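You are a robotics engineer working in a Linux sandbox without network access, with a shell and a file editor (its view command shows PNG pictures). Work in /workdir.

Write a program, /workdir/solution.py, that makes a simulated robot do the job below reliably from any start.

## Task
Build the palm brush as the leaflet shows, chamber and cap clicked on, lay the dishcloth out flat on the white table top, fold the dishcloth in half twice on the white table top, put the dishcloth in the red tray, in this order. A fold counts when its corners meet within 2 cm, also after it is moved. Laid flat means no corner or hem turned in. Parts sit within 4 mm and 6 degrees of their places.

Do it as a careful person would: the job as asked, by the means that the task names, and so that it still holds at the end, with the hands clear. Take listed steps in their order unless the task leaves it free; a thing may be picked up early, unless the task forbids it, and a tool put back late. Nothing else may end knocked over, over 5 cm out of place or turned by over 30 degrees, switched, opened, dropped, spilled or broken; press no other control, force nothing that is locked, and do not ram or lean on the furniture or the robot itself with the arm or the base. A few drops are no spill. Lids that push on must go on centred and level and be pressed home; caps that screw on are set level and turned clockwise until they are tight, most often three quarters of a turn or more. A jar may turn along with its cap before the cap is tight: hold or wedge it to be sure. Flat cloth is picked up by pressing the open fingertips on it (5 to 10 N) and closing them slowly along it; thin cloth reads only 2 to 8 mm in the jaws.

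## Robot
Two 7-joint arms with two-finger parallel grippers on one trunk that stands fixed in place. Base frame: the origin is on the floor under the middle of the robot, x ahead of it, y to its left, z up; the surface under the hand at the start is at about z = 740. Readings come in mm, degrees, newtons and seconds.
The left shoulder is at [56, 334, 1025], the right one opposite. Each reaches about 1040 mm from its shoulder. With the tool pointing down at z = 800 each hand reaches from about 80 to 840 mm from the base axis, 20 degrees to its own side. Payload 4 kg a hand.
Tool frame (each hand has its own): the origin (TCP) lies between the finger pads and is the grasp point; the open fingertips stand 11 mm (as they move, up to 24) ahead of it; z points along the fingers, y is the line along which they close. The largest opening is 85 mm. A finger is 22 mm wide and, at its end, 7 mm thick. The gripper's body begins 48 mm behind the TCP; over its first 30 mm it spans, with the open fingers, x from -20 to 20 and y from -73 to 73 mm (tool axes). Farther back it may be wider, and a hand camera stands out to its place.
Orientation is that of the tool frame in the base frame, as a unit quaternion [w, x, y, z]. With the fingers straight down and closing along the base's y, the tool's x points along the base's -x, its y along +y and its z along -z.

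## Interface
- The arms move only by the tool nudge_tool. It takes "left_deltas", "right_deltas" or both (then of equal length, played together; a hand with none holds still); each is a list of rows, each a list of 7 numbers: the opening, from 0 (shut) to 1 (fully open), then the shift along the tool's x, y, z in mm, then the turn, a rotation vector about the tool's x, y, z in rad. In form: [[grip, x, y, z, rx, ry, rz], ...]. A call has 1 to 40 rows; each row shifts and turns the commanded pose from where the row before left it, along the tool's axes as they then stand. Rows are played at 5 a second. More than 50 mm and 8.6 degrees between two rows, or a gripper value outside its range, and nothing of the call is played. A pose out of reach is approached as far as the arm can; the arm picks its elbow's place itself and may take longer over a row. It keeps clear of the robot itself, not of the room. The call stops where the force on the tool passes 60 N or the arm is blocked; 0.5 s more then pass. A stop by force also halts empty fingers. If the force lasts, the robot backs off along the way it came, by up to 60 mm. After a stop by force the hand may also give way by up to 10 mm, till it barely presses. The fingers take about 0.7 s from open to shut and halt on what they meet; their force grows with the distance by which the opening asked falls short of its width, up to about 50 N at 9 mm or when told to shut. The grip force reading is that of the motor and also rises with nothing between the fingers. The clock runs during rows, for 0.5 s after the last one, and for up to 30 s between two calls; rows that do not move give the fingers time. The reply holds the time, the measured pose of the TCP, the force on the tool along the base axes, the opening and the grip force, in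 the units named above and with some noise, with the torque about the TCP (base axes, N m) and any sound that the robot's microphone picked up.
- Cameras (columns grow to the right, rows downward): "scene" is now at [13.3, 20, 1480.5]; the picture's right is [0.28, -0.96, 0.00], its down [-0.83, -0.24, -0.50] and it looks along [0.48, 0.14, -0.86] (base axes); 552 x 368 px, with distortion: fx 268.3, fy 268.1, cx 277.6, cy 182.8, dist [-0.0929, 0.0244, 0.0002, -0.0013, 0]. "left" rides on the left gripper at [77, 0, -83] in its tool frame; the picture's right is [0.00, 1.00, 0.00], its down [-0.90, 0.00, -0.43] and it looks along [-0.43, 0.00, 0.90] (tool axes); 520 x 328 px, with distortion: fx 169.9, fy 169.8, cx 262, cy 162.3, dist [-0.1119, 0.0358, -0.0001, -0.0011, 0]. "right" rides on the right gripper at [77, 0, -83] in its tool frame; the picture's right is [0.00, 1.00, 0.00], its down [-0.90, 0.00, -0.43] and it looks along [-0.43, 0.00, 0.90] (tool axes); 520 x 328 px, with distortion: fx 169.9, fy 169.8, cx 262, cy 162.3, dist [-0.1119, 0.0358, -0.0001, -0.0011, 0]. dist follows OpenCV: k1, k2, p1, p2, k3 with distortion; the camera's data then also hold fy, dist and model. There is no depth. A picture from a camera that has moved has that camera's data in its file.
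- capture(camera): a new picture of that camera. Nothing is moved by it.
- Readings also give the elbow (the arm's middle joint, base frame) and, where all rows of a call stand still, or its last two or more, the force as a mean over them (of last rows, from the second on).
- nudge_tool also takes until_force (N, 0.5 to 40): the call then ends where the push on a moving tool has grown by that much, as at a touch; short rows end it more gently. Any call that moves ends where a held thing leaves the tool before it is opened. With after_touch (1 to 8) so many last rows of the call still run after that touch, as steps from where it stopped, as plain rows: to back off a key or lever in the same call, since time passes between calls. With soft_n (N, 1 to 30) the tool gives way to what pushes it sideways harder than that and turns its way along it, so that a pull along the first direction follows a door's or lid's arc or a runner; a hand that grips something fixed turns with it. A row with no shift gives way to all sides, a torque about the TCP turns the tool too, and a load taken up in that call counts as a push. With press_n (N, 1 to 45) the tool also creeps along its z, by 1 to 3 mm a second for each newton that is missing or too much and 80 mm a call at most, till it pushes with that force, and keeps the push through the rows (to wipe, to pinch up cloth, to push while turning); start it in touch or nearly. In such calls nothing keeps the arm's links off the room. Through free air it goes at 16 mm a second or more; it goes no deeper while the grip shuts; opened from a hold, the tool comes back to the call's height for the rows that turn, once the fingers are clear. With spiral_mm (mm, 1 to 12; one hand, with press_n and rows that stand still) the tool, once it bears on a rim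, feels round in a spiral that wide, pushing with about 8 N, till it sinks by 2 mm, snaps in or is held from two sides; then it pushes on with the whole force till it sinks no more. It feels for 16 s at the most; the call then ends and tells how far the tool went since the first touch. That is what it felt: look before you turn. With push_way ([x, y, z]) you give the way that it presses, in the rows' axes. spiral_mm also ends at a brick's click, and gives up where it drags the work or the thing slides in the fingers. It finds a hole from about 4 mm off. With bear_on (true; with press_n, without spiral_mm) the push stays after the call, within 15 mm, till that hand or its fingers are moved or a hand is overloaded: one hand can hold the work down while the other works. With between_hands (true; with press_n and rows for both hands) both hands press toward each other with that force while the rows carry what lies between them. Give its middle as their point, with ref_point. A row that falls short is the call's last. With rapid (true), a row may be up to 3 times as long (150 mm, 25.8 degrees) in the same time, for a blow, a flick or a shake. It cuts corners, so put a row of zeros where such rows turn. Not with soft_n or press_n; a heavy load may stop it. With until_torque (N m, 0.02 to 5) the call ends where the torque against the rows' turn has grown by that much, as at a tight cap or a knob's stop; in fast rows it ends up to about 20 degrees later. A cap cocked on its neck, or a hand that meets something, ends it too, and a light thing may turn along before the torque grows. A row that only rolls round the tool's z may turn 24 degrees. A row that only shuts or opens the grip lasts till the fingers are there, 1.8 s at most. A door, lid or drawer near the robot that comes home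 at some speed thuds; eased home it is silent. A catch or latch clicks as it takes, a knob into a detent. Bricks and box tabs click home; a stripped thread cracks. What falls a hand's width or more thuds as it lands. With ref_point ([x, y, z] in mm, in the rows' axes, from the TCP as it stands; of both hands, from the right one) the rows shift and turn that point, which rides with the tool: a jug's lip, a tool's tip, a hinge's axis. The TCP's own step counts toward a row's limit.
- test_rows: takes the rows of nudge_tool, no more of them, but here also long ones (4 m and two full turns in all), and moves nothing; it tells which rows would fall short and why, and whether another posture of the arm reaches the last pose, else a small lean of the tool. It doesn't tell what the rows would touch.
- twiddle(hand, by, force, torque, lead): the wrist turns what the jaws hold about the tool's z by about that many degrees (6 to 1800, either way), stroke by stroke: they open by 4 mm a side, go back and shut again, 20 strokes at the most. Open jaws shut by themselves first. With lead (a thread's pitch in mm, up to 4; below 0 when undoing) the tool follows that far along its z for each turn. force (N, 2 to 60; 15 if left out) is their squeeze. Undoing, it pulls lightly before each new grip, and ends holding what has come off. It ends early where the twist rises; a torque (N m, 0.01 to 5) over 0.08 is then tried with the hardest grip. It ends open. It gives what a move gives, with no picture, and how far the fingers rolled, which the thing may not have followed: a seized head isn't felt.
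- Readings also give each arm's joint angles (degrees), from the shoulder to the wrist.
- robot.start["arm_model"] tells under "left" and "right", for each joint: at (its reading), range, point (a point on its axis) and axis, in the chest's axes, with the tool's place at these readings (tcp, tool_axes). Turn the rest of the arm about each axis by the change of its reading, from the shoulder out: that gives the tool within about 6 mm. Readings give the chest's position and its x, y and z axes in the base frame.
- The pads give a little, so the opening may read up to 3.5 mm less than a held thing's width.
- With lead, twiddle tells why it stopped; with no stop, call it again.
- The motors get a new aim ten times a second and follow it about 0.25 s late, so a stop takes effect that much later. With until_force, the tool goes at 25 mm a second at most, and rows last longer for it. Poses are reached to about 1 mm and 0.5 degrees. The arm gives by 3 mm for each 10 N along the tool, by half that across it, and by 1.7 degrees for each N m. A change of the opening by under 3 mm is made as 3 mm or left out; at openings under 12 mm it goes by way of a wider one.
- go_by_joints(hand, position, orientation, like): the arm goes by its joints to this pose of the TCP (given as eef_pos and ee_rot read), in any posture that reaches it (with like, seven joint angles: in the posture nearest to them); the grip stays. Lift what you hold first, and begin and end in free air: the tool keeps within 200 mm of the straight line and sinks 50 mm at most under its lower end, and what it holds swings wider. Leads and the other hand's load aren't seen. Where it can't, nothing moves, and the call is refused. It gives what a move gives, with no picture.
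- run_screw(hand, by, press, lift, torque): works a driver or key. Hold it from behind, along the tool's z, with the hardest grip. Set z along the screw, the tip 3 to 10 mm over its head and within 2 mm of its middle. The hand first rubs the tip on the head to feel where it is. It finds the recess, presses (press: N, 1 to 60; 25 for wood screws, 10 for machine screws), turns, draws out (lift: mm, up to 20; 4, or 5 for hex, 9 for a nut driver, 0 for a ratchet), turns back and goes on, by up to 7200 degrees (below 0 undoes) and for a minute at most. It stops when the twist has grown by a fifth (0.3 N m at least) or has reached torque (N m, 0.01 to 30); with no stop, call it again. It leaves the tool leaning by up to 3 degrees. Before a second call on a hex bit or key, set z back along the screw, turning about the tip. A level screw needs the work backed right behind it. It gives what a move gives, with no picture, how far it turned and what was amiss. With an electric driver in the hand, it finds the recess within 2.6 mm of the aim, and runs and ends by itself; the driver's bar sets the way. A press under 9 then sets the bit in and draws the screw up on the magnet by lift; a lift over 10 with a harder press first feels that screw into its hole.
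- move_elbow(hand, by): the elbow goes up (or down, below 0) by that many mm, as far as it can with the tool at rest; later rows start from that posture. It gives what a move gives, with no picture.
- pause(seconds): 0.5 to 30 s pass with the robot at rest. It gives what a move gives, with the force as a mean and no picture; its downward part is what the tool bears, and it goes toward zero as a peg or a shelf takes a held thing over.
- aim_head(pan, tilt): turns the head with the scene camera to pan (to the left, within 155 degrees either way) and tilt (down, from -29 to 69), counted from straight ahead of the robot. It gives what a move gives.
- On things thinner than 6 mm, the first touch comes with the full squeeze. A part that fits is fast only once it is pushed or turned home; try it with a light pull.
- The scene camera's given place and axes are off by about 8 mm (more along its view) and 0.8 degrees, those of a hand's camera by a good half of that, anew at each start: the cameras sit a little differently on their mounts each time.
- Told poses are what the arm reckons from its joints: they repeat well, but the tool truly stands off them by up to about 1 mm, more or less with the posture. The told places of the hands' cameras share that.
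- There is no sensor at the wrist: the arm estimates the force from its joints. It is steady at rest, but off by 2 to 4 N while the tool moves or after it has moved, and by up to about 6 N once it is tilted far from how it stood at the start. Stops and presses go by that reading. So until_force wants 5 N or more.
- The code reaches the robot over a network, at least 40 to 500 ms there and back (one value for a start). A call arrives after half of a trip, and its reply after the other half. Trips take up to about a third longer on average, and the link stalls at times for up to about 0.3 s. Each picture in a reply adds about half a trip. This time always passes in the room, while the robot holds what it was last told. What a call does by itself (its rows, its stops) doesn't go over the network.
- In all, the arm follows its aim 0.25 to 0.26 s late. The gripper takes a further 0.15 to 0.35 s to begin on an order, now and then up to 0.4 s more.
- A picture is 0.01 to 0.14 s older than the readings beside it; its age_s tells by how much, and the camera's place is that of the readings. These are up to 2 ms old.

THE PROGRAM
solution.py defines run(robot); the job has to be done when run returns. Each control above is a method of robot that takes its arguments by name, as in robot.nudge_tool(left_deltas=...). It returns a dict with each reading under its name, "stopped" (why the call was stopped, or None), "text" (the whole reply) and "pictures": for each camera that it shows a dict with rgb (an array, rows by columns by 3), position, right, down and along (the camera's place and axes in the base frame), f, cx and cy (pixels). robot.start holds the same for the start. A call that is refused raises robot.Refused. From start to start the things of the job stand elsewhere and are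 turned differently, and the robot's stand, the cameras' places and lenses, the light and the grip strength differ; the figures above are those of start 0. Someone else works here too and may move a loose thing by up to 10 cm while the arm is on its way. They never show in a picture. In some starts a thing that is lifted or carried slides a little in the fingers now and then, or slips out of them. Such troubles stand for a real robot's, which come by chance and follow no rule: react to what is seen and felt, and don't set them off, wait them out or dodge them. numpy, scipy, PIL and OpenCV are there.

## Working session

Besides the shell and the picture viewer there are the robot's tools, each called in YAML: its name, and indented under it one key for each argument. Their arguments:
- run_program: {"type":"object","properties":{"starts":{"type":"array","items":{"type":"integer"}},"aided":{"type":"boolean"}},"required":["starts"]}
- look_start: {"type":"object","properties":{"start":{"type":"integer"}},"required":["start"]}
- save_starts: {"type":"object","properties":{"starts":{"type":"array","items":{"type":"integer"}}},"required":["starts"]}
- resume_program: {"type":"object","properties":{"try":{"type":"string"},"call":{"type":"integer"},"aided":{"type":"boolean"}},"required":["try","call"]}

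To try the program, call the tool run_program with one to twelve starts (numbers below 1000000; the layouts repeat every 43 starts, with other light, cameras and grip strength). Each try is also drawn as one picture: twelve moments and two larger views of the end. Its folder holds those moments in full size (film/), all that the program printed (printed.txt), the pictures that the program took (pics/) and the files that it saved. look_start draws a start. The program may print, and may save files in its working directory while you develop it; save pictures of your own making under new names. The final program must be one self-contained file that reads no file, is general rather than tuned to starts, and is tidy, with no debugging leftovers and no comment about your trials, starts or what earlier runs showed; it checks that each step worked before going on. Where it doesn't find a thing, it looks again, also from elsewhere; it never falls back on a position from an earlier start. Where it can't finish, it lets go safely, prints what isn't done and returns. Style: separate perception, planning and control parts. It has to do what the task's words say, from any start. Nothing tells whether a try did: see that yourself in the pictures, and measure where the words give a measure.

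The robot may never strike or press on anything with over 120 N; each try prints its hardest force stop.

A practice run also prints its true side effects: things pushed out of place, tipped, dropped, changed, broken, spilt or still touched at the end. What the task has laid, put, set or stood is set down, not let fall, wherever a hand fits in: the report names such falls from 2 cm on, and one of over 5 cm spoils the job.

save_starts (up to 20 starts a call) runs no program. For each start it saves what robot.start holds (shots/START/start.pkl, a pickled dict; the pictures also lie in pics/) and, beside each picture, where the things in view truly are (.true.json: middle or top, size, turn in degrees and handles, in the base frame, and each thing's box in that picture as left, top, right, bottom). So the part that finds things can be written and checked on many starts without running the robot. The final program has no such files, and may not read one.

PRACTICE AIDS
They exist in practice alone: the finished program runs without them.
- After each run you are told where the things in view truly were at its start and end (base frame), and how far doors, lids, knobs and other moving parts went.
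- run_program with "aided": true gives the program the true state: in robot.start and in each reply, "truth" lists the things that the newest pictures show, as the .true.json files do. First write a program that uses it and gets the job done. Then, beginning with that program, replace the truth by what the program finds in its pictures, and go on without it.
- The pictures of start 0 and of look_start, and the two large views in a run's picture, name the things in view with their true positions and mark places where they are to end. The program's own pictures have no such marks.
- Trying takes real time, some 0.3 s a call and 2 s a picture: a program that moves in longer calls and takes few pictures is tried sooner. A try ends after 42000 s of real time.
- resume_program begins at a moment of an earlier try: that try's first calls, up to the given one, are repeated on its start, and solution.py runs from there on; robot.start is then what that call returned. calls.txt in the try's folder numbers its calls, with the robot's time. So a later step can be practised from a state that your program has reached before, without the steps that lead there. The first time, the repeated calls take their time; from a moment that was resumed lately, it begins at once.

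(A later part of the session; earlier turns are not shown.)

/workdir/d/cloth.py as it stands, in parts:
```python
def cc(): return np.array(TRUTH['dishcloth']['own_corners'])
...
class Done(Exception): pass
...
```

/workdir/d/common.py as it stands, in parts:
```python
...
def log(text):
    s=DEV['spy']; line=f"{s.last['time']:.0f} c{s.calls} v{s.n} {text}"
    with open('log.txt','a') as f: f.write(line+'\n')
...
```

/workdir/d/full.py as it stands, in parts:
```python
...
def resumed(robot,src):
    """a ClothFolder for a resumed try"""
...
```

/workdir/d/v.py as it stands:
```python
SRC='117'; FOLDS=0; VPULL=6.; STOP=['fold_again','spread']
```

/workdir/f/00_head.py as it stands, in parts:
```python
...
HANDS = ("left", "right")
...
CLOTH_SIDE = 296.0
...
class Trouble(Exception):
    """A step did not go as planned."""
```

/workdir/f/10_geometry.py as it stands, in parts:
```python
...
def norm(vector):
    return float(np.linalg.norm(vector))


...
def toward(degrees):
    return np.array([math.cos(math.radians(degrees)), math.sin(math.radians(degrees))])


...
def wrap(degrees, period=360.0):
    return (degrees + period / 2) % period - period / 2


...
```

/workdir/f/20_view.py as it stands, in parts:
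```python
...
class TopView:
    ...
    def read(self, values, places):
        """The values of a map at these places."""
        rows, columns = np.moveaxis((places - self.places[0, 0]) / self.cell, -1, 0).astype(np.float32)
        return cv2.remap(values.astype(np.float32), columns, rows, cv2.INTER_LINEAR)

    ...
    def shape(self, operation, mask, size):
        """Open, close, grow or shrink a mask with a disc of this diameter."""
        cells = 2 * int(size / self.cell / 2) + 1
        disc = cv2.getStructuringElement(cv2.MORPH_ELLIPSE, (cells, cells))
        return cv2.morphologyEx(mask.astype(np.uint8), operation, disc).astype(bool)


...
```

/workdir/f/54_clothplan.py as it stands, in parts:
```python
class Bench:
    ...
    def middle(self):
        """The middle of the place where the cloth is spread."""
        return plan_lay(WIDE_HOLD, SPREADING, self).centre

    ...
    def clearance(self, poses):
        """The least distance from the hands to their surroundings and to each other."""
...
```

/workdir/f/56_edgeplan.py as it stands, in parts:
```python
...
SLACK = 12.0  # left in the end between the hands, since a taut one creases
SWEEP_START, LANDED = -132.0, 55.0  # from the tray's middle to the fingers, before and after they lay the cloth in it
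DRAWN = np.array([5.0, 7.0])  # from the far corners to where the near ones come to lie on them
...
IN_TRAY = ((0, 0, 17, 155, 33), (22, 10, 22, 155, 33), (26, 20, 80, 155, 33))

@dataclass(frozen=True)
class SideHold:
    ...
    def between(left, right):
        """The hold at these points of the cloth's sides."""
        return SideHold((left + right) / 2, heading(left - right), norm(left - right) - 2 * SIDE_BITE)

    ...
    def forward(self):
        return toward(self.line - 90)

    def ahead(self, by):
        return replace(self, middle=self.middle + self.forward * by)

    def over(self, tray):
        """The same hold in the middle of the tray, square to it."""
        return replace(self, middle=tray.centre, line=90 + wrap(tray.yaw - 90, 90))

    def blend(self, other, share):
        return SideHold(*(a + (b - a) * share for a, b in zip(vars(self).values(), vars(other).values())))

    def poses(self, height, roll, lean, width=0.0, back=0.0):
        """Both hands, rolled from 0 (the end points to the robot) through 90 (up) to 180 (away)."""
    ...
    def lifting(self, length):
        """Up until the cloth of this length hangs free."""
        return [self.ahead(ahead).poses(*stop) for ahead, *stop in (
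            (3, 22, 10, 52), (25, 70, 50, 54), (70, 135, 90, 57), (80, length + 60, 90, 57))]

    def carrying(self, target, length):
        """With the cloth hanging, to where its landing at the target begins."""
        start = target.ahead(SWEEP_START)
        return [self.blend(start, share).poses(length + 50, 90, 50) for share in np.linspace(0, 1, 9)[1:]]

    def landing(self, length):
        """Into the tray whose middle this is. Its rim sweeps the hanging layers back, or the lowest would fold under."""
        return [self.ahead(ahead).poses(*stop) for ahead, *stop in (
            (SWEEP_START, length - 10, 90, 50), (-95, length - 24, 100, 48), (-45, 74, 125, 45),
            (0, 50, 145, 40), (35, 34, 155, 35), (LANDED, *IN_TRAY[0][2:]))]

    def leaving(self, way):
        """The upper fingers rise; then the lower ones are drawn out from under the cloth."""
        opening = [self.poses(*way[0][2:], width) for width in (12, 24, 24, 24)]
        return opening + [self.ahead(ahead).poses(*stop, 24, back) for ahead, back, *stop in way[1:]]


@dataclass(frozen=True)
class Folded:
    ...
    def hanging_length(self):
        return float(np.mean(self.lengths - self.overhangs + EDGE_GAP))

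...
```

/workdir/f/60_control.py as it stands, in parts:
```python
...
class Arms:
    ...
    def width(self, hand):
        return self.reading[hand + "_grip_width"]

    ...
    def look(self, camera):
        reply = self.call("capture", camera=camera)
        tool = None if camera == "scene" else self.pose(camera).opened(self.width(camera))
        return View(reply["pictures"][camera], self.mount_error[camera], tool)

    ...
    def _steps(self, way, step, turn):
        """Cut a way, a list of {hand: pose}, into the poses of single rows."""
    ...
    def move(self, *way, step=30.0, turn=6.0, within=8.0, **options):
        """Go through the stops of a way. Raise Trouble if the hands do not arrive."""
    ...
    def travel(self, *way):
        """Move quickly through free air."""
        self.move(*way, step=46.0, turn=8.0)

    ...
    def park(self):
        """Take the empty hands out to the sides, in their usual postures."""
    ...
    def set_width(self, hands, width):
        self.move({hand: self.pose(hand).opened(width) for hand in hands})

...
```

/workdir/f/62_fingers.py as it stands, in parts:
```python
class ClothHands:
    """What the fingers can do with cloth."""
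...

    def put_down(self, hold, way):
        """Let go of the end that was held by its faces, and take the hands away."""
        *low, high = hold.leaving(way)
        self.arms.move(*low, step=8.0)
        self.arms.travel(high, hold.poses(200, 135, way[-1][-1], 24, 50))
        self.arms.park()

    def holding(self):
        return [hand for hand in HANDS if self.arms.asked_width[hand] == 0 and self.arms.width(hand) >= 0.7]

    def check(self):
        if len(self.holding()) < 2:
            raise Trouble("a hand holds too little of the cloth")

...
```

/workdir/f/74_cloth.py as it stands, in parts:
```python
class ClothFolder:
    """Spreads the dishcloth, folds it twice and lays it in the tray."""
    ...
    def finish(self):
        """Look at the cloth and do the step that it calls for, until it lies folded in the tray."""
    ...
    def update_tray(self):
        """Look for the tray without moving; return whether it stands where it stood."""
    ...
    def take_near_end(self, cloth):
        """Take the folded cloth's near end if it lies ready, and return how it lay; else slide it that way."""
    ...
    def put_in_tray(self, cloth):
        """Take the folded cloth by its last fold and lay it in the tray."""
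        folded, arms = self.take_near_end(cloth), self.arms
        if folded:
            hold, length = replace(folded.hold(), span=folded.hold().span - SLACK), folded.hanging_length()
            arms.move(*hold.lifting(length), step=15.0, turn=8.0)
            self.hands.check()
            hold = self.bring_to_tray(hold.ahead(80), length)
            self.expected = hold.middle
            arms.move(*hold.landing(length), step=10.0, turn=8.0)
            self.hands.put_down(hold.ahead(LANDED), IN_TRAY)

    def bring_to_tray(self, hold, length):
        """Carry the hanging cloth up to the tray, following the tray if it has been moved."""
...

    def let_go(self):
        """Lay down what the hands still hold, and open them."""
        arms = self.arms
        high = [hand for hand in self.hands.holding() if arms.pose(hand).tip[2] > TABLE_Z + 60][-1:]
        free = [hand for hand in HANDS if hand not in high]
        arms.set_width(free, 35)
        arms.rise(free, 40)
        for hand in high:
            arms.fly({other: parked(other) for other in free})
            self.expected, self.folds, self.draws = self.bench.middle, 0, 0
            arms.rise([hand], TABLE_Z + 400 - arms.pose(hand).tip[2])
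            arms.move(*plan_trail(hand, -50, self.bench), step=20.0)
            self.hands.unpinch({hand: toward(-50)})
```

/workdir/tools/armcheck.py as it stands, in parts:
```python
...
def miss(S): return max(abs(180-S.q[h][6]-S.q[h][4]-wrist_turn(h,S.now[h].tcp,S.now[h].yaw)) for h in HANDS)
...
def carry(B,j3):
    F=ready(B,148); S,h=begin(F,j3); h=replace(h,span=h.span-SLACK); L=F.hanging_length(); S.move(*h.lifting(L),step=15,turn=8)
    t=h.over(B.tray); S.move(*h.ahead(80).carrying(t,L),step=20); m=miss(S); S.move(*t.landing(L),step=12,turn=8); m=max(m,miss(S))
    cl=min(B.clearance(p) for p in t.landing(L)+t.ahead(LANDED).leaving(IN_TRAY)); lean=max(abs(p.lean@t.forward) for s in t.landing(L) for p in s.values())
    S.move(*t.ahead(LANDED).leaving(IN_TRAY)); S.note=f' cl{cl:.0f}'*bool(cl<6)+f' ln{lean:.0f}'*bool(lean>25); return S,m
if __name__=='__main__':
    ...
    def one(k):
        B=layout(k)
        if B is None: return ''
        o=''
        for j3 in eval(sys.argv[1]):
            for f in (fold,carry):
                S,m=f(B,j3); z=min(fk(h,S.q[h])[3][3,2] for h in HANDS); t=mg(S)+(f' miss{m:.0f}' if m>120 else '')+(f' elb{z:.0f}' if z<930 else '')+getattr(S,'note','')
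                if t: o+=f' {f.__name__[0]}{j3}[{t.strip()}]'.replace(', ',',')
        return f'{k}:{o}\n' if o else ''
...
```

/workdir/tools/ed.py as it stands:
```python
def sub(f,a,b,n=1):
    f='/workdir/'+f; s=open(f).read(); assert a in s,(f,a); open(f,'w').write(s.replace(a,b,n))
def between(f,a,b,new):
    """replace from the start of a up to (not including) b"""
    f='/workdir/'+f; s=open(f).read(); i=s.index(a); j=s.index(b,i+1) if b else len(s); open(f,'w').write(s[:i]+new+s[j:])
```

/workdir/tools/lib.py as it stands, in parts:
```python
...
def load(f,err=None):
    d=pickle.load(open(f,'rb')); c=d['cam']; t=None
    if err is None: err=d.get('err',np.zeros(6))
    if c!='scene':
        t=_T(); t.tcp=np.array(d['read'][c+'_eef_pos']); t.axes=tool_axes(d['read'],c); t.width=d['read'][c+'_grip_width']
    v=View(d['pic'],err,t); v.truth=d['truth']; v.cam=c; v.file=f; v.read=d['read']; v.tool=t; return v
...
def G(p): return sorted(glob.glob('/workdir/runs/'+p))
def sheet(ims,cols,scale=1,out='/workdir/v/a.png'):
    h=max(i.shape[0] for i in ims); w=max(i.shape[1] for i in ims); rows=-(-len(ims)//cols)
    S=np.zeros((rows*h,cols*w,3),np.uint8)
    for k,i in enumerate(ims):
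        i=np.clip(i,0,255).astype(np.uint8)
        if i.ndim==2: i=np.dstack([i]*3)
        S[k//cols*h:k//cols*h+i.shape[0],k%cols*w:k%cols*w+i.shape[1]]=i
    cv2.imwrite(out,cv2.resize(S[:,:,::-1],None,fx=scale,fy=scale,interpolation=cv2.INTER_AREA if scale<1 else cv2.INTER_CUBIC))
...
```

View /workdir/v/a.png

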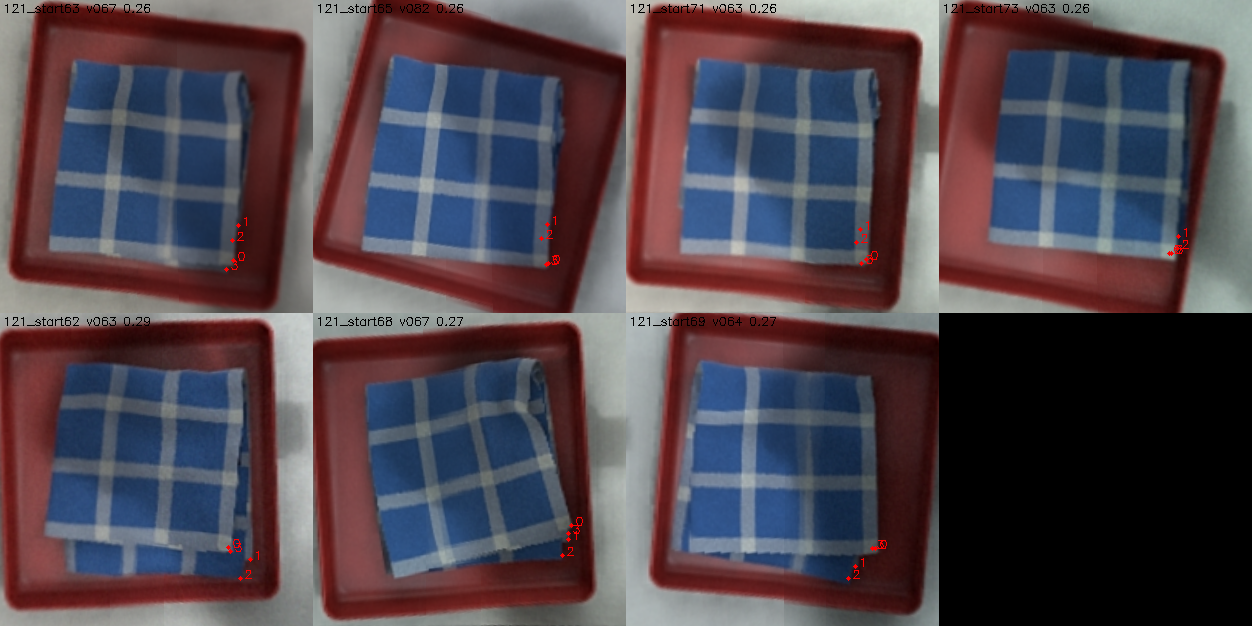

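```bash
cd /workdir && cat > d/tl.py <<'P'
def tray_state(tag,both=False):
    A=DEV['arms']
    if both: A.look('left')
    A.look('right'); t=DEV['F'].bench.tray; a=wrap(t.yaw-90,90); T=np.array([toward(a),toward(a+90)]); c=cc(); p=(c[:,:2]-t.centre)@T.T
    log(f"  {tag} S{np.linalg.norm(c[:,None]-c,axis=-1).max():.0f} "+' '.join(f"{k}({p[k,0]:.0f},{p[k,1]:.0f},{c[k,2]-740:.0f})" for k in (0,3,2,1))+f" w{A.width('left')} {A.width('right')}")
def put_in_tray(s,cloth):
    folded,arms=s.take_near_end(cloth),s.arms
    if folded:
        hold,length=replace(folded.hold(),span=folded.hold().span-SLACK),folded.hanging_length()
        log(f"  span {hold.span:.0f} length {length:.0f}"); tray_state('taken')
        arms.move(*hold.lifting(length),step=15.0,turn=8.0); tray_state('lifted')
        hold=s.bring_to_tray(hold.ahead(80),length); s.expected=hold.middle
        pickle.dump((vars(hold),length),open('hold.pkl','wb')); tray_state('over',True)
        for k,stop in enumerate(hold.landing(length)): arms.move(stop,step=10.,turn=8.); tray_state(f'land{k}',k==5)
        for k,stop in enumerate(hold.ahead(LANDED).leaving(IN_TRAY)[3:]): arms.move(stop,step=8.); tray_state(f'leave{k}',True)
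        raise Done()
ClothFolder.put_in_tray=put_in_tray
P
echo "SRC='121'; FOLDS=2" > d/v.py
cat > d/t4.py <<'P'
def run(robot):
    F=resumed(robot,SRC); F.folds=FOLDS
    if FOLDS: F.lengths=np.array([[300.,300.],[150.,148.]][FOLDS-1])
    try: F.finish()
    except Done: log('stopped')
    except Trouble as t: log(f'trouble {t}')
P
./mk cloth full stat v tl t4; grep -h "SEEN" runs/121_start63/log.txt runs/121_start68/log.txt | grep tray | cut -c1-20
```

```text
456 c254 v59 SEEN 0.
470 c261 v61 SEEN 0.
547 c263 v59 SEEN 0.
564 c270 v61 SEEN 0.
```

resume_program:
  try: "121_start63"
  call: 254
  aided: true

```text
start 63: the program ran to its end; ended at 513 s after 51 calls; force stops 0; side effects: none; picture: runs/122_start63/film.png
truly, at the start (base frame, mm): drip dish middle [537.0, -22.0, 756.0], turned -94.0 degrees; drain grid middle [623.0, 270.0, 748.0], turned 114.0 degrees; bristle head middle [646.0, -7.0, 758.0], turned -83.0 degrees; soap chamber middle [581.0, 150.0, 759.0], turned 20.0 degrees; push cap middle [659.0, 187.0, 750.0], turned 16.0 degrees; dishcloth middle [576.0, -287.0, 759.0], its own corners [[551.0, -259.0, 741.0], [550.0, -340.0, 743.0], [648.0, -375.0, 741.0], [653.0, -175.0, 741.0]], 31% lying open; white table top top [610.0, 150.0, 740.0], turned 90.0 degrees; set tray top [353.0, 40.0, 744.0], turned -96.0 degrees; sandal soap middle [455.0, 315.0, 749.0], turned -81.0 degrees; rose soap middle [370.0, 315.0, 749.0], turned -95.0 degrees; sampler box right back ear middle [511.0, 414.0, 741.0], turned to 0.0 degrees (shut 90.0, open 0.0); sampler box right side middle [422.0, 414.0, 741.0], turned to -0.0 degrees (shut 90.0, open 0.0); red tray middle [353.0, 40.0, 754.0], turned -96.0 degrees;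 sampler box right lid wing middle [598.0, 425.0, 741.0], turned to 0.0 degrees (shut 90.0, open 0.0); sampler box right front ear middle [332.0, 414.0, 741.0], turned to -0.0 degrees (shut 90.0, open 0.0); sampler box back wall middle [512.0, 520.0, 741.0], turned to -0.0 degrees (shut 90.0, open 0.0)
truly, at the end (base frame, mm): drip dish middle [540.0, -22.0, 756.0], turned -94.0 degrees; bristle head middle [540.0, -22.0, 782.0], turned -79.0 degrees; soap chamber middle [540.0, -22.0, 812.0], turned 3.0 degrees; push cap middle [540.0, -22.0, 835.0], turned -7.0 degrees; dishcloth middle [347.0, 33.0, 748.0], its own corners [[262.0, -13.0, 753.0], [268.0, -26.0, 745.0], [262.0, -22.0, 745.0], [260.0, -11.0, 749.0]], 27% lying open; white table top top [610.0, 150.0, 740.0], turned 90.0 degrees; set tray top [353.0, 40.0, 744.0], turned -96.0 degrees; red tray middle [353.0, 40.0, 754.0], turned -96.0 degrees; sandal soap middle [455.0, 315.0, 749.0], turned -81.0 degrees; rose soap middle [370.0, 315.0, 749.0], turned -95.0 degrees; sampler box right side middle [422.0, 414.0, 741.0], turned to -0.0 degrees (shut 90.0, open 0.0); sampler box right back ear middle [511.0, 414.0, 741.0], turned to 0.0 degrees (shut 90.0, open 0.0); sampler box right front ear middle [332.0, 414.0, 741.0], turned to -0.0 degrees (shut 90.0, open 0.0); sampler box right lid wing middle [598.0, 425.0, 741.0], turned to 0.0 degrees (shut 90.0, open 0.0); brush leaflet middle [824.0, -77.0, 873.0], turned -89.0 degrees; sampler box middle [422.0, 520.0, 741.0], turned -90.0 degrees
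truly, parts that move: sampler box right back ear turns from 90 (shut) to 0 (open) degrees: 0 at the start, 0 to 0 on the way, 0 at the end; sampler box right side turns from 90 (shut) to 0 (open) degrees: -0 at the start, -0 to -0 on the way, -0 at the end; sampler box right lid wing turns from 90 (shut) to 0 (open) degrees: 0 at the start, 0 to 0 on the way, 0 at the end; sampler box right front ear turns from 90 (shut) to 0 (open) degrees: -0 at the start, -0 to -0 on the way, -0 at the end; sampler box back wall turns from 90 (shut) to 0 (open) degrees: -0 at the start, -0 to -0 on the way, -0 at the end; sampler box left side turns from 90 (shut) to 0 (open) degrees: -0 at the start, -0 to -0 on the way, -0 at the end; sampler box left front ear turns from 90 (shut) to 0 (open) degrees: -0 at the start, -0 to -0 on the way, -0 at the end; sampler box front wall turns from 90 (shut) to 0 (open) degrees: -0 at the start, -0 to -0 on the way, -0 at the end
```

resume_program:
  try: "121_start68"
  call: 263
  aided: true

```text
start 68: the program ran to its end; ended at 624 s after 50 calls; force stops 0; side effects: none; picture: runs/123_start68/film.png
truly, at the start (base frame, mm): drip dish middle [630.0, 40.0, 756.0], turned -74.0 degrees; drain grid middle [651.0, 238.0, 748.0], turned -43.0 degrees; bristle head middle [504.0, 68.0, 758.0], turned -110.0 degrees; soap chamber middle [547.0, 168.0, 759.0], turned -127.0 degrees; push cap middle [491.0, -38.0, 750.0], turned 128.0 degrees; dishcloth middle [565.0, -282.0, 761.0], its own corners [[509.0, -242.0, 741.0], [536.0, -343.0, 746.0], [641.0, -319.0, 741.0], [569.0, -166.0, 741.0]], 28% lying open; white table top top [610.0, 150.0, 740.0], turned 90.0 degrees; set tray top [336.0, 57.0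, 744.0], turned -86.0 degrees; red tray middle [336.0, 57.0, 754.0], turned -86.0 degrees; sandal soap middle [455.0, 315.0, 749.0], turned -81.0 degrees; rose soap middle [370.0, 315.0, 749.0], turned -95.0 degrees; brush leaflet middle [819.0, -117.0, 873.0], turned -97.0 degrees; sampler box right side middle [422.0, 414.0, 741.0], turned to -0.0 degrees (shut 90.0, open 0.0); sampler box right back ear middle [511.0, 414.0, 741.0], turned to 0.0 degrees (shut 90.0, open 0.0); sampler box right front ear middle [332.0, 414.0, 741.0], turned to -0.0 degrees (shut 90.0, open 0.0)
truly, at the end (base frame, mm): drip dish middle [630.0, 39.0, 756.0], turned -74.0 degrees; bristle head middle [630.0, 40.0, 782.0], turned -106.0 degrees; soap chamber middle [630.0, 40.0, 812.0], turned -133.0 degrees; push cap middle [630.0, 40.0, 835.0], turned 129.0 degrees; dishcloth middle [333.0, 53.0, 748.0], its own corners [[276.0, -27.0, 748.0], [283.0, -30.0, 745.0], [277.0, -31.0, 746.0], [275.0, -26.0, 747.0]], 27% lying open; white table top top [610.0, 150.0, 740.0], turned 90.0 degrees; set tray top [336.0, 57.0, 744.0], turned -86.0 degrees; red tray middle [336.0, 57.0, 754.0], turned -86.0 degrees; rose soap middle [370.0, 315.0, 749.0], turned -95.0 degrees; sandal soap middle [455.0, 315.0, 749.0], turned -81.0 degrees; sampler box right side middle [422.0, 414.0, 741.0], turned to -0.0 degrees (shut 90.0, open 0.0); sampler box right front ear middle [332.0, 414.0, 741.0], turned to -0.0 degrees (shut 90.0, open 0.0); sampler box right back ear middle [511.0, 414.0, 741.0], turned to 0.0 degrees (shut 90.0, open 0.0); sampler box right lid wing middle [598.0, 425.0, 741.0], turned to 0.0 degrees (shut 90.0, open 0.0); sampler box middle [422.0, 520.0, 741.0], turned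 -90.0 degrees; sampler box front wall middle [333.0, 520.0, 741.0], turned to -0.0 degrees (shut 90.0, open 0.0)
truly, parts that move: sampler box right side turns from 90 (shut) to 0 (open) degrees: -0 at the start, -0 to -0 on the way, -0 at the end; sampler box right back ear turns from 90 (shut) to 0 (open) degrees: 0 at the start, 0 to 0 on the way, 0 at the end; sampler box right front ear turns from 90 (shut) to 0 (open) degrees: -0 at the start, -0 to -0 on the way, -0 at the end; sampler box left side turns from 90 (shut) to 0 (open) degrees: -0 at the start, -0 to -0 on the way, -0 at the end; sampler box left front ear turns from 90 (shut) to 0 (open) degrees: -0 at the start, -0 to -0 on the way, -0 at the end; sampler box front wall turns from 90 (shut) to 0 (open) degrees: -0 at the start, -0 to -0 on the way, -0 at the end; sampler box wall top turns from 90 (shut) to 0 (open) degrees: -0 at the start, -0 to -0 on the way, -0 at the end; sampler box left back ear turns from 90 (shut) to 0 (open) degrees: 0 at the start, 0 to 0 on the way, 0 at the end
```

```bash
cd /workdir; tools/lg 122 "S[0-9]|span|faces"; tools/lg 123 "S[0-9]|span|faces"
```

```text
== 122_start63
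486 c21 v8   faces w2.4 f39 w4.3 f43 like 0.86 over [24. 15.] pulled [-2. -1.]
486 c22 v9   taken S13 0(21,-408,4) 3(17,-410,5) 2(29,-406,4) 1(19,-411,9) w2.4 4.3
490 c24 v10   lifted S19 0(-40,-417,81) 3(-42,-410,72) 2(-29,-416,68) 1(-24,-416,77) w2.4 3.5
496 c29 v14   over S17 0(-129,-72,78) 3(-130,-61,65) 2(-126,-72,66) 1(-120,-72,72) w2.4 3.5
498 c31 v15   land0 S17 0(-124,-74,19) 3(-125,-63,6) 2(-122,-74,7) 1(-119,-73,12) w2.4 3.5
500 c33 v16   land1 S19 0(-110,-76,7) 3(-117,-67,1) 2(-110,-77,1) 1(-100,-75,3) w2.4 3.5
502 c35 v17   land2 S42 0(-138,-74,-1) 3(-138,-66,1) 2(-130,-77,1) 1(-98,-77,1) w2.4 3.5
504 c37 v18   land3 S17 0(-127,-64,30) 3(-127,-64,26) 2(-123,-75,23) 1(-118,-76,23) w2.4 3.5
506 c39 v19   land4 S21 0(-95,-63,21) 3(-95,-62,19) 2(-94,-73,12) 1(-88,-76,5) w2.4 3.5
507 c42 v21   land5 S17 0(-81,-62,14) 3(-83,-60,9) 2(-80,-71,5) 1(-74,-73,5) w2.4 4.1
509 c45 v23   leave0 S17 0(-84,-61,13) 3(-87,-60,9) 2(-83,-70,5) 1(-77,-74,5) w23.5 24.0
510 c48 v25   leave1 S17 0(-84,-61,13) 3(-87,-60,9) 2(-83,-70,5) 1(-77,-74,5) w23.5 24.0
513 c51 v27   leave2 S17 0(-84,-61,13) 3(-87,-60,9) 2(-83,-70,5) 1(-77,-74,5) w23.5 24.0
== 123_start68
584 c20 v8   faces w3.9 f38 w4.8 f38 like 0.91 over [24. 25.] pulled [-3.  6.]
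584 c21 v9   taken S9 0(-57,-418,1) 3(-62,-419,2) 2(-53,-422,2) 1(-59,-421,9) w3.9 4.8
590 c23 v10   lifted S12 0(-90,-410,77) 3(-89,-407,77) 2(-90,-416,80) 1(-84,-416,85) w3.6 4.5
596 c28 v14   over S12 0(-121,-68,69) 3(-120,-66,68) 2(-121,-77,70) 1(-115,-75,75) w3.6 4.5
601 c30 v15   land0 S11 0(-125,-73,10) 3(-123,-71,9) 2(-124,-81,11) 1(-118,-78,15) w3.6 4.5
603 c32 v16   land1 S14 0(-116,-72,1) 3(-115,-71,1) 2(-114,-78,4) 1(-104,-77,6) w3.6 4.5
606 c34 v17   land2 S29 0(-136,-68,-6) 3(-128,-66,1) 2(-121,-75,12) 1(-115,-74,13) w3.6 4.5
609 c36 v18   land3 S38 0(-106,-64,34) 3(-98,-67,27) 2(-92,-76,7) 1(-84,-75,5) w3.6 4.5
611 c38 v19   land4 S21 0(-86,-64,6) 3(-84,-64,5) 2(-73,-73,6) 1(-66,-73,5) w3.9 4.8
614 c41 v21   land5 S11 0(-68,-70,9) 3(-66,-70,7) 2(-64,-74,6) 1(-58,-75,5) w4.5 5.3
616 c44 v23   leave0 S9 0(-67,-80,8) 3(-68,-79,7) 2(-66,-84,6) 1(-60,-83,5) w23.5 24.1
619 c47 v25   leave1 S9 0(-67,-80,8) 3(-68,-79,7) 2(-66,-84,6) 1(-60,-83,5) w23.5 24.1
623 c50 v27   leave2 S9 0(-67,-80,8) 3(-68,-79,7) 2(-66,-84,6) 1(-60,-83,5) w23.5 24.1
```

```bash
cd /workdir
python - <<'P'
exec(open('/workdir/tools/lib.py').read())
ims=[load(G(p)[0]).rgb for p in ('122_start63/v013_left.pkl','122_start63/v014_right.pkl','122_start63/v017_right.pkl')]
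ims.append(cv2.imread(G('122_start63/film/*')[-4])[:,:,::-1]); print(ims[-1].shape,[f.split('/')[-1] for f in G('122_start63/film/*')])
ims[-1]=cv2.resize(ims[-1],(520,int(520*ims[-1].shape[0]/ims[-1].shape[1])))
sheet(ims,2,1.2)
P
```

```text
(400, 640, 3) ['00_0s.png', '01_27s.png', '02_54s.png', '03_80s.png', '04_101s.png', '05_131s.png', '06_176s.png', '07_222s.png', '08_279s.png', '09_348s.png', '10_434s.png', '11_513s.png']
```

View /workdir/v/a.png

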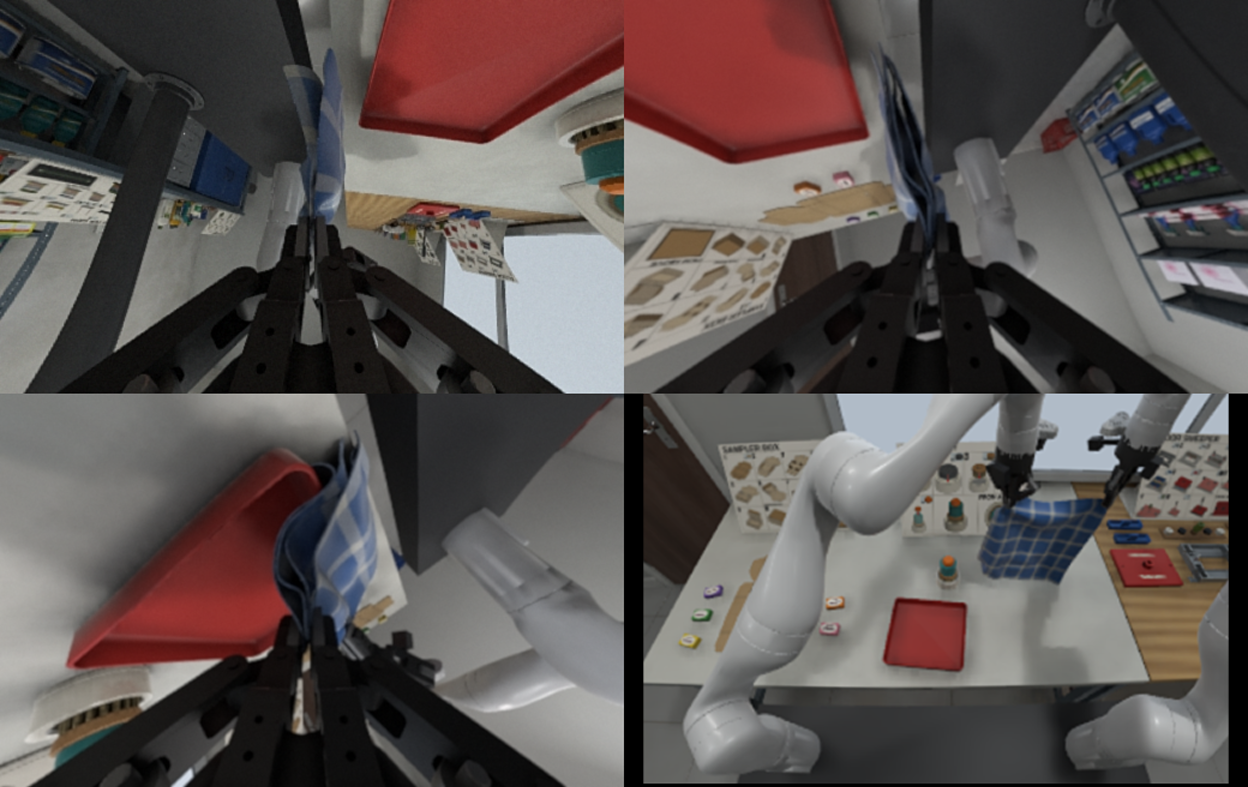

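```bash
cd /workdir && python - <<'P'
exec(open('tools/ed.py').read())
sub('f/56_edgeplan.py','SWEEP_START, LANDED = -132.0, 55.0  # from the tray\'s middle to the fingers, before and after they lay the cloth in it','LANDED = 58.0  # from the tray\'s middle to the fingers when they have laid the cloth in it')
between('f/56_edgeplan.py','    def carrying(self, target, length):','    def leaving(self, way):','''    def before_edge(self, front):
        """The hold behind this one from which the cloth hangs down in front of the table."""
        start = replace(self, line=float(np.clip(self.line, 80, 100)))
        x = front - 26 - CLOTH_SIDE / 4 * abs(start.forward[1])
        return start.ahead((x - self.middle[0]) / start.forward[0])

    def carrying(self, target, length):
        """With the cloth of this length hanging, to above the target."""
        return [self.blend(target, share).poses(length + 50, 90, 50) for share in np.linspace(0, 1, 9)[1:]]

    def landing(self, target):
        """Down in front of the table, then over its edge and the tray's rim to the tray's middle, the target.

        The cloth trails all the way; layers that touch down tip first would fold under.
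        """
        return [self.poses(70, 100, 48), self.blend(target, 0.3).poses(64, 125, 45), target.poses(54, 145, 40),
                target.ahead(38).poses(38, 155, 35), target.ahead(LANDED).poses(*IN_TRAY[0][2:])]

''')
between('f/56_edgeplan.py','    def leaving(self, way):','@dataclass','''    def leaving(self, way):
        """The upper fingers rise; then the lower ones are drawn out from under the cloth."""
        return [self.ahead(ahead).poses(*stop, 24, back) for ahead, back, *stop in way]


''')
between('f/62_fingers.py','    def put_down(self, hold, way):','    def holding(','''    def put_down(self, hold, way):
        """Let go of the end that was held by its faces, and take the hands away."""
        opened, *away = hold.leaving(way)
        self.arms.move(hold.poses(*way[0][2:], 12), opened)
        self.arms.set_width(HANDS, 24)
        self.arms.move(*away, step=8.0)
        self.arms.travel(hold.poses(200, 135, way[-1][-1], 24, 50))
        self.arms.park()

''')
between('f/74_cloth.py','            hold = self.bring_to_tray(','    def let_go(self):','''            start, target = self.bring_to_tray(hold.ahead(80), length)
            self.expected = target.middle
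            arms.move(*start.landing(target), step=10.0, turn=8.0)
            self.hands.put_down(target.ahead(LANDED), IN_TRAY)

    def bring_to_tray(self, hold, length):
        """Carry the hanging cloth up to the tray, following it if it has been moved; return the hold and that over the tray."""
        for _ in range(4):
            target = hold.over(self.bench.tray)
            start = target.before_edge(self.bench.table.front)
            self.arms.move(*hold.carrying(start, length), step=20.0)
            self.hands.check()
            if self.update_tray():
                return start, target
            hold = start
        raise Trouble("the tray does not stay in its place")

''')
sub('tools/armcheck.py','''    t=h.over(B.tray); S.move(*h.ahead(80).carrying(t,L),step=20); m=miss(S); S.move(*t.landing(L),step=12,turn=8); m=max(m,miss(S))
    cl=min(B.clearance(p) for p in t.landing(L)+t.ahead(LANDED).leaving(IN_TRAY)); lean=max(abs(p.lean@t.forward) for s in t.landing(L) for p in s.values())''','''    t=h.over(B.tray); s0=t.before_edge(B.table.front); S.move(*h.ahead(80).carrying(s0,L),step=20); m=miss(S); st=S._steps(s0.landing(t),12,8); S.move(*s0.landing(t),step=12,turn=8); m=max(m,miss(S))
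    cl=min(B.clearance(p) for p in st+t.ahead(LANDED).leaving(IN_TRAY)); lean=max(abs(p.lean@t.forward) for s in st for p in s.values())''')
sub('tools/armcheck.py',"for f in (fold,carry):","for f in (carry,):")
sub('tools/armcheck.py',"bool(lean>25)","bool(lean>33)")
P
time python tools/armcheck.py "[(0,0)]" | tr '\n' ' '
```

```text
3: c(0,0)[ln37] 12: c(0,0)[ln37] 18: c(0,0)[r4:2] 21: c(0,0)[ln51] 22: c(0,0)[ln43] 25: c(0,0)[ln34] 27: c(0,0)[ln45] 34: c(0,0)[ln44] 40: c(0,0)[ln41] 41: c(0,0)[ln38]  
real	0m13.177s
user	0m24.002s
sys	0m0.084s
```

```bash
cd /workdir && python - <<'P'
s=open('d/tl.py').read(); s=s[:s.index('def put_in_tray')]+'''_pd=ClothHands.put_down
def _put(s,hold,way):
    if way is IN_TRAY: tray_state('landed',True)
    _pd(s,hold,way)
ClothHands.put_down=_put
'''
open('d/tl.py','w').write(s)
P
./mk cloth full stat v tl t4
```

```text
(no output)
```

resume_program:
  try: "121_start63"
  call: 254
  aided: true

```text
start 63: the program ran to its end; ended at 527 s after 36 calls; force stops 0; side effects: none; picture: runs/124_start63/film.png
truly, at the start (base frame, mm): drip dish middle [537.0, -22.0, 756.0], turned -94.0 degrees; drain grid middle [623.0, 270.0, 748.0], turned 114.0 degrees; bristle head middle [646.0, -7.0, 758.0], turned -83.0 degrees; soap chamber middle [581.0, 150.0, 759.0], turned 20.0 degrees; push cap middle [659.0, 187.0, 750.0], turned 16.0 degrees; dishcloth middle [576.0, -287.0, 759.0], its own corners [[551.0, -259.0, 741.0], [550.0, -340.0, 743.0], [648.0, -375.0, 741.0], [653.0, -175.0, 741.0]], 31% lying open; white table top top [610.0, 150.0, 740.0], turned 90.0 degrees; set tray top [353.0, 40.0, 744.0], turned -96.0 degrees; sandal soap middle [455.0, 315.0, 749.0], turned -81.0 degrees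; rose soap middle [370.0, 315.0, 749.0], turned -95.0 degrees; sampler box right back ear middle [511.0, 414.0, 741.0], turned to 0.0 degrees (shut 90.0, open 0.0); sampler box right side middle [422.0, 414.0, 741.0], turned to -0.0 degrees (shut 90.0, open 0.0); red tray middle [353.0, 40.0, 754.0], turned -96.0 degrees; sampler box right lid wing middle [598.0, 425.0, 741.0], turned to 0.0 degrees (shut 90.0, open 0.0); sampler box right front ear middle [332.0, 414.0, 741.0], turned to -0.0 degrees (shut 90.0, open 0.0); sampler box back wall middle [512.0, 520.0, 741.0], turned to -0.0 degrees (shut 90.0, open 0.0)
truly, at the end (base frame, mm): drip dish middle [540.0, -22.0, 756.0], turned -94.0 degrees; drain grid middle [540.0, -21.0, 756.0], turned 83.0 degrees; bristle head middle [540.0, -22.0, 782.0], turned -79.0 degrees; soap chamber middle [540.0, -22.0, 812.0], turned 3.0 degrees; push cap middle [540.0, -22.0, 835.0], turned -7.0 degrees; dishcloth middle [358.0, 28.0, 749.0], its own corners [[269.0, -24.0, 748.0], [301.0, -39.0, 745.0], [290.0, -33.0, 746.0], [264.0, -20.0, 745.0]], 26% lying open; white table top top [610.0, 150.0, 740.0], turned 90.0 degrees; set tray top [353.0, 40.0, 744.0], turned -96.0 degrees; rose soap middle [370.0, 315.0, 749.0], turned -95.0 degrees; red tray middle [353.0, 40.0, 754.0], turned -96.0 degrees; sandal soap middle [455.0, 315.0, 749.0], turned -81.0 degrees; sampler box right front ear middle [332.0, 414.0, 741.0], turned to -0.0 degrees (shut 90.0, open 0.0); sampler box right side middle [422.0, 414.0, 741.0], turned to -0.0 degrees (shut 90.0, open 0.0); sampler box right back ear middle [511.0, 414.0, 741.0], turned to 0.0 degrees (shut 90.0, open 0.0); sampler box front wall middle [333.0, 520.0, 741.0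], turned to -0.0 degrees (shut 90.0, open 0.0); sampler box wall top middle [305.0, 520.0, 741.0], turned to -0.0 degrees (shut 90.0, open 0.0)
truly, parts that move: sampler box right back ear turns from 90 (shut) to 0 (open) degrees: 0 at the start, 0 to 0 on the way, 0 at the end; sampler box right side turns from 90 (shut) to 0 (open) degrees: -0 at the start, -0 to -0 on the way, -0 at the end; sampler box right lid wing turns from 90 (shut) to 0 (open) degrees: 0 at the start, 0 to 0 on the way, 0 at the end; sampler box right front ear turns from 90 (shut) to 0 (open) degrees: -0 at the start, -0 to -0 on the way, -0 at the end; sampler box back wall turns from 90 (shut) to 0 (open) degrees: -0 at the start, -0 to -0 on the way, -0 at the end; sampler box front wall turns from 90 (shut) to 0 (open) degrees: -0 at the start, -0 to -0 on the way, -0 at the end; sampler box left side turns from 90 (shut) to 0 (open) degrees: -0 at the start, -0 to -0 on the way, -0 at the end; sampler box left front ear turns from 90 (shut) to 0 (open) degrees: -0 at the start, -0 to -0 on the way, -0 at the end
```

resume_program:
  try: "121_start68"
  call: 263
  aided: true

```text
start 68: the program ran to its end; ended at 634 s after 37 calls; force stops 0; side effects: none; picture: runs/125_start68/film.png
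truly, at the start (base frame, mm): drip dish middle [630.0, 40.0, 756.0], turned -74.0 degrees; drain grid middle [651.0, 238.0, 748.0], turned -43.0 degrees; bristle head middle [504.0, 68.0, 758.0], turned -110.0 degrees; soap chamber middle [547.0, 168.0, 759.0], turned -127.0 degrees; push cap middle [491.0, -38.0, 750.0], turned 128.0 degrees; dishcloth middle [565.0, -282.0, 761.0], its own corners [[509.0, -242.0, 741.0], [536.0, -343.0, 746.0], [641.0, -319.0, 741.0], [569.0, -166.0, 741.0]], 28% lying open; white table top top [610.0, 150.0, 740.0], turned 90.0 degrees; set tray top [336.0, 57.0, 744.0], turned -86.0 degrees; red tray middle [336.0, 57.0, 754.0], turned -86.0 degrees; sandal soap middle [455.0, 315.0, 749.0], turned -81.0 degrees; rose soap middle [370.0, 315.0, 749.0], turned -95.0 degrees; brush leaflet middle [819.0, -117.0, 873.0], turned -97.0 degrees; sampler box right side middle [422.0, 414.0, 741.0], turned to -0.0 degrees (shut 90.0, open 0.0); sampler box right back ear middle [511.0, 414.0, 741.0], turned to 0.0 degrees (shut 90.0, open 0.0); sampler box right front ear middle [332.0, 414.0, 741.0], turned to -0.0 degrees (shut 90.0, open 0.0)
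truly, at the end (base frame, mm): drip dish middle [630.0, 39.0, 756.0], turned -74.0 degrees; drain grid middle [630.0, 41.0, 756.0], turned -44.0 degrees; bristle head middle [630.0, 40.0, 782.0], turned -106.0 degrees; soap chamber middle [630.0, 40.0, 812.0], turned -133.0 degrees; push cap middle [630.0, 40.0, 835.0], turned 129.0 degrees; dishcloth middle [341.0, 47.0, 748.0], its own corners [[294.0, -32.0, 750.0], [288.0, -38.0, 745.0], [272.0, -31.0, 747.0], [284.0, -32.0, 748.0]], 27% lying open; white table top top [610.0, 150.0, 740.0], turned 90.0 degrees; set tray top [336.0, 57.0, 744.0], turned -86.0 degrees; rose soap middle [370.0, 315.0, 749.0], turned -95.0 degrees; red tray middle [336.0, 57.0, 754.0], turned -86.0 degrees; sandal soap middle [455.0, 315.0, 749.0], turned -81.0 degrees; sampler box right front ear middle [332.0, 414.0, 741.0], turned to -0.0 degrees (shut 90.0, open 0.0); sampler box right side middle [422.0, 414.0, 741.0], turned to -0.0 degrees (shut 90.0, open 0.0); sampler box right back ear middle [511.0, 414.0, 741.0], turned to 0.0 degrees (shut 90.0, open 0.0); sampler box front wall middle [333.0, 520.0, 741.0], turned to -0.0 degrees (shut 90.0, open 0.0); sampler box wall top middle [305.0, 520.0, 741.0], turned to -0.0 degrees (shut 90.0, open 0.0)
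truly, parts that move: sampler box right side turns from 90 (shut) to 0 (open) degrees: -0 at the start, -0 to -0 on the way, -0 at the end; sampler box right back ear turns from 90 (shut) to 0 (open) degrees: 0 at the start, 0 to 0 on the way, 0 at the end; sampler box right front ear turns from 90 (shut) to 0 (open) degrees: -0 at the start, -0 to -0 on the way, -0 at the end; sampler box right lid wing turns from 90 (shut) to 0 (open) degrees: 0 at the start, 0 to 0 on the way, 0 at the end; sampler box front wall turns from 90 (shut) to 0 (open) degrees: -0 at the start, -0 to -0 on the way, -0 at the end; sampler box left side turns from 90 (shut) to 0 (open) degrees: -0 at the start, -0 to -0 on the way, -0 at the end; sampler box inner wall turns from 90 (shut) to 0 (open) degrees: -0 at the start, -0 to -0 on the way, -0 at the end; sampler box back wall turns from 90 (shut) to 0 (open) degrees: -0 at the start, -0 to -0 on the way, -0 at the end
```

```bash
cd /workdir; tools/lg 124 "S[0-9]|SEEN|faces|dishcl"; tools/lg 125 "S[0-9]|SEEN|faces|dishcl"
```

```text
== 124_start63
456 c4 v3 SEEN 0.26 top 25 SPREAD 13 c0(0,0,z4) c3(-4,-2,z5) c2(9,-1,z6) c1(3,-1,z9) | a0.25 [146,151,145,146] [0,2,2,4] put_in_tray
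472 c11 v5 SEEN 0.27 top 21 SPREAD 13 c0(0,0,z4) c3(-4,-2,z4) c2(9,0,z6) c1(-3,-3,z9) | a0.21 [148,124,143,127] [5,2,1,0] put_in_tray
484 c19 v8   faces w2.4 f43 w4.3 f35 like 0.88 over [25. 17.] pulled [-3. -3.]
502 c26 v12   landed S40 0(-71,-73,8) 3(-77,-69,5) 2(-51,-78,5) 1(-39,-82,5) w2.7 4.3
527 c36 v14 SEEN 0.26 top 39 SPREAD 42 c0(0,0,z8) c3(5,3,z5) c2(-22,-7,z6) c1(-33,-12,z5) | a0.24 [135,142,151,148] [7,0,2,13] None
== 125_start68
550 c4 v3 SEEN 0.26 top 26 SPREAD 9 c0(0,0,z1) c2(4,-2,z2) c3(-4,-2,z2) c1(2,-1,z9) | a0.25 [147,154,151,140] [2,2,5,0] put_in_tray
568 c11 v5 SEEN 0.26 top 11 SPREAD 9 c0(0,0,z1) c2(4,-2,z2) c3(-5,-1,z2) c1(0,-1,z9) | a0.20 [147,129,145,114] [1,2,0,0] put_in_tray
583 c20 v8   faces w3.1 f29 w12.9 f38 like 0.91 over [24. 25.] pulled [ 0. -4.]
604 c27 v12   landed S23 0(-43,-88,16) 3(-48,-88,11) 2(-65,-87,8) 1(-48,-95,5) w3.1 4.5
633 c37 v14 SEEN 0.27 top 31 SPREAD 22 c0(0,0,z10) c2(22,3,z7) c3(10,1,z8) c1(7,-5,z5) | a0.25 [138,150,142,157] [6,1,6,1] None
```

```bash
cd /workdir && python - <<'P'
exec(open('/workdir/tools/lib.py').read())
ims=[]
for d in ('124_start63','125_start68'):
    for p in ('v010_right','v012_right','v011_left'):
        im=load(G(f'{d}/{p}.pkl')[0]).rgb[0:230,130:400]; ims.append(cv2.resize((255*(im/255.)**.7),None,fx=1.8,fy=1.8,interpolation=cv2.INTER_CUBIC))
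sheet(ims,3)
P
```

```text
(no output)
```

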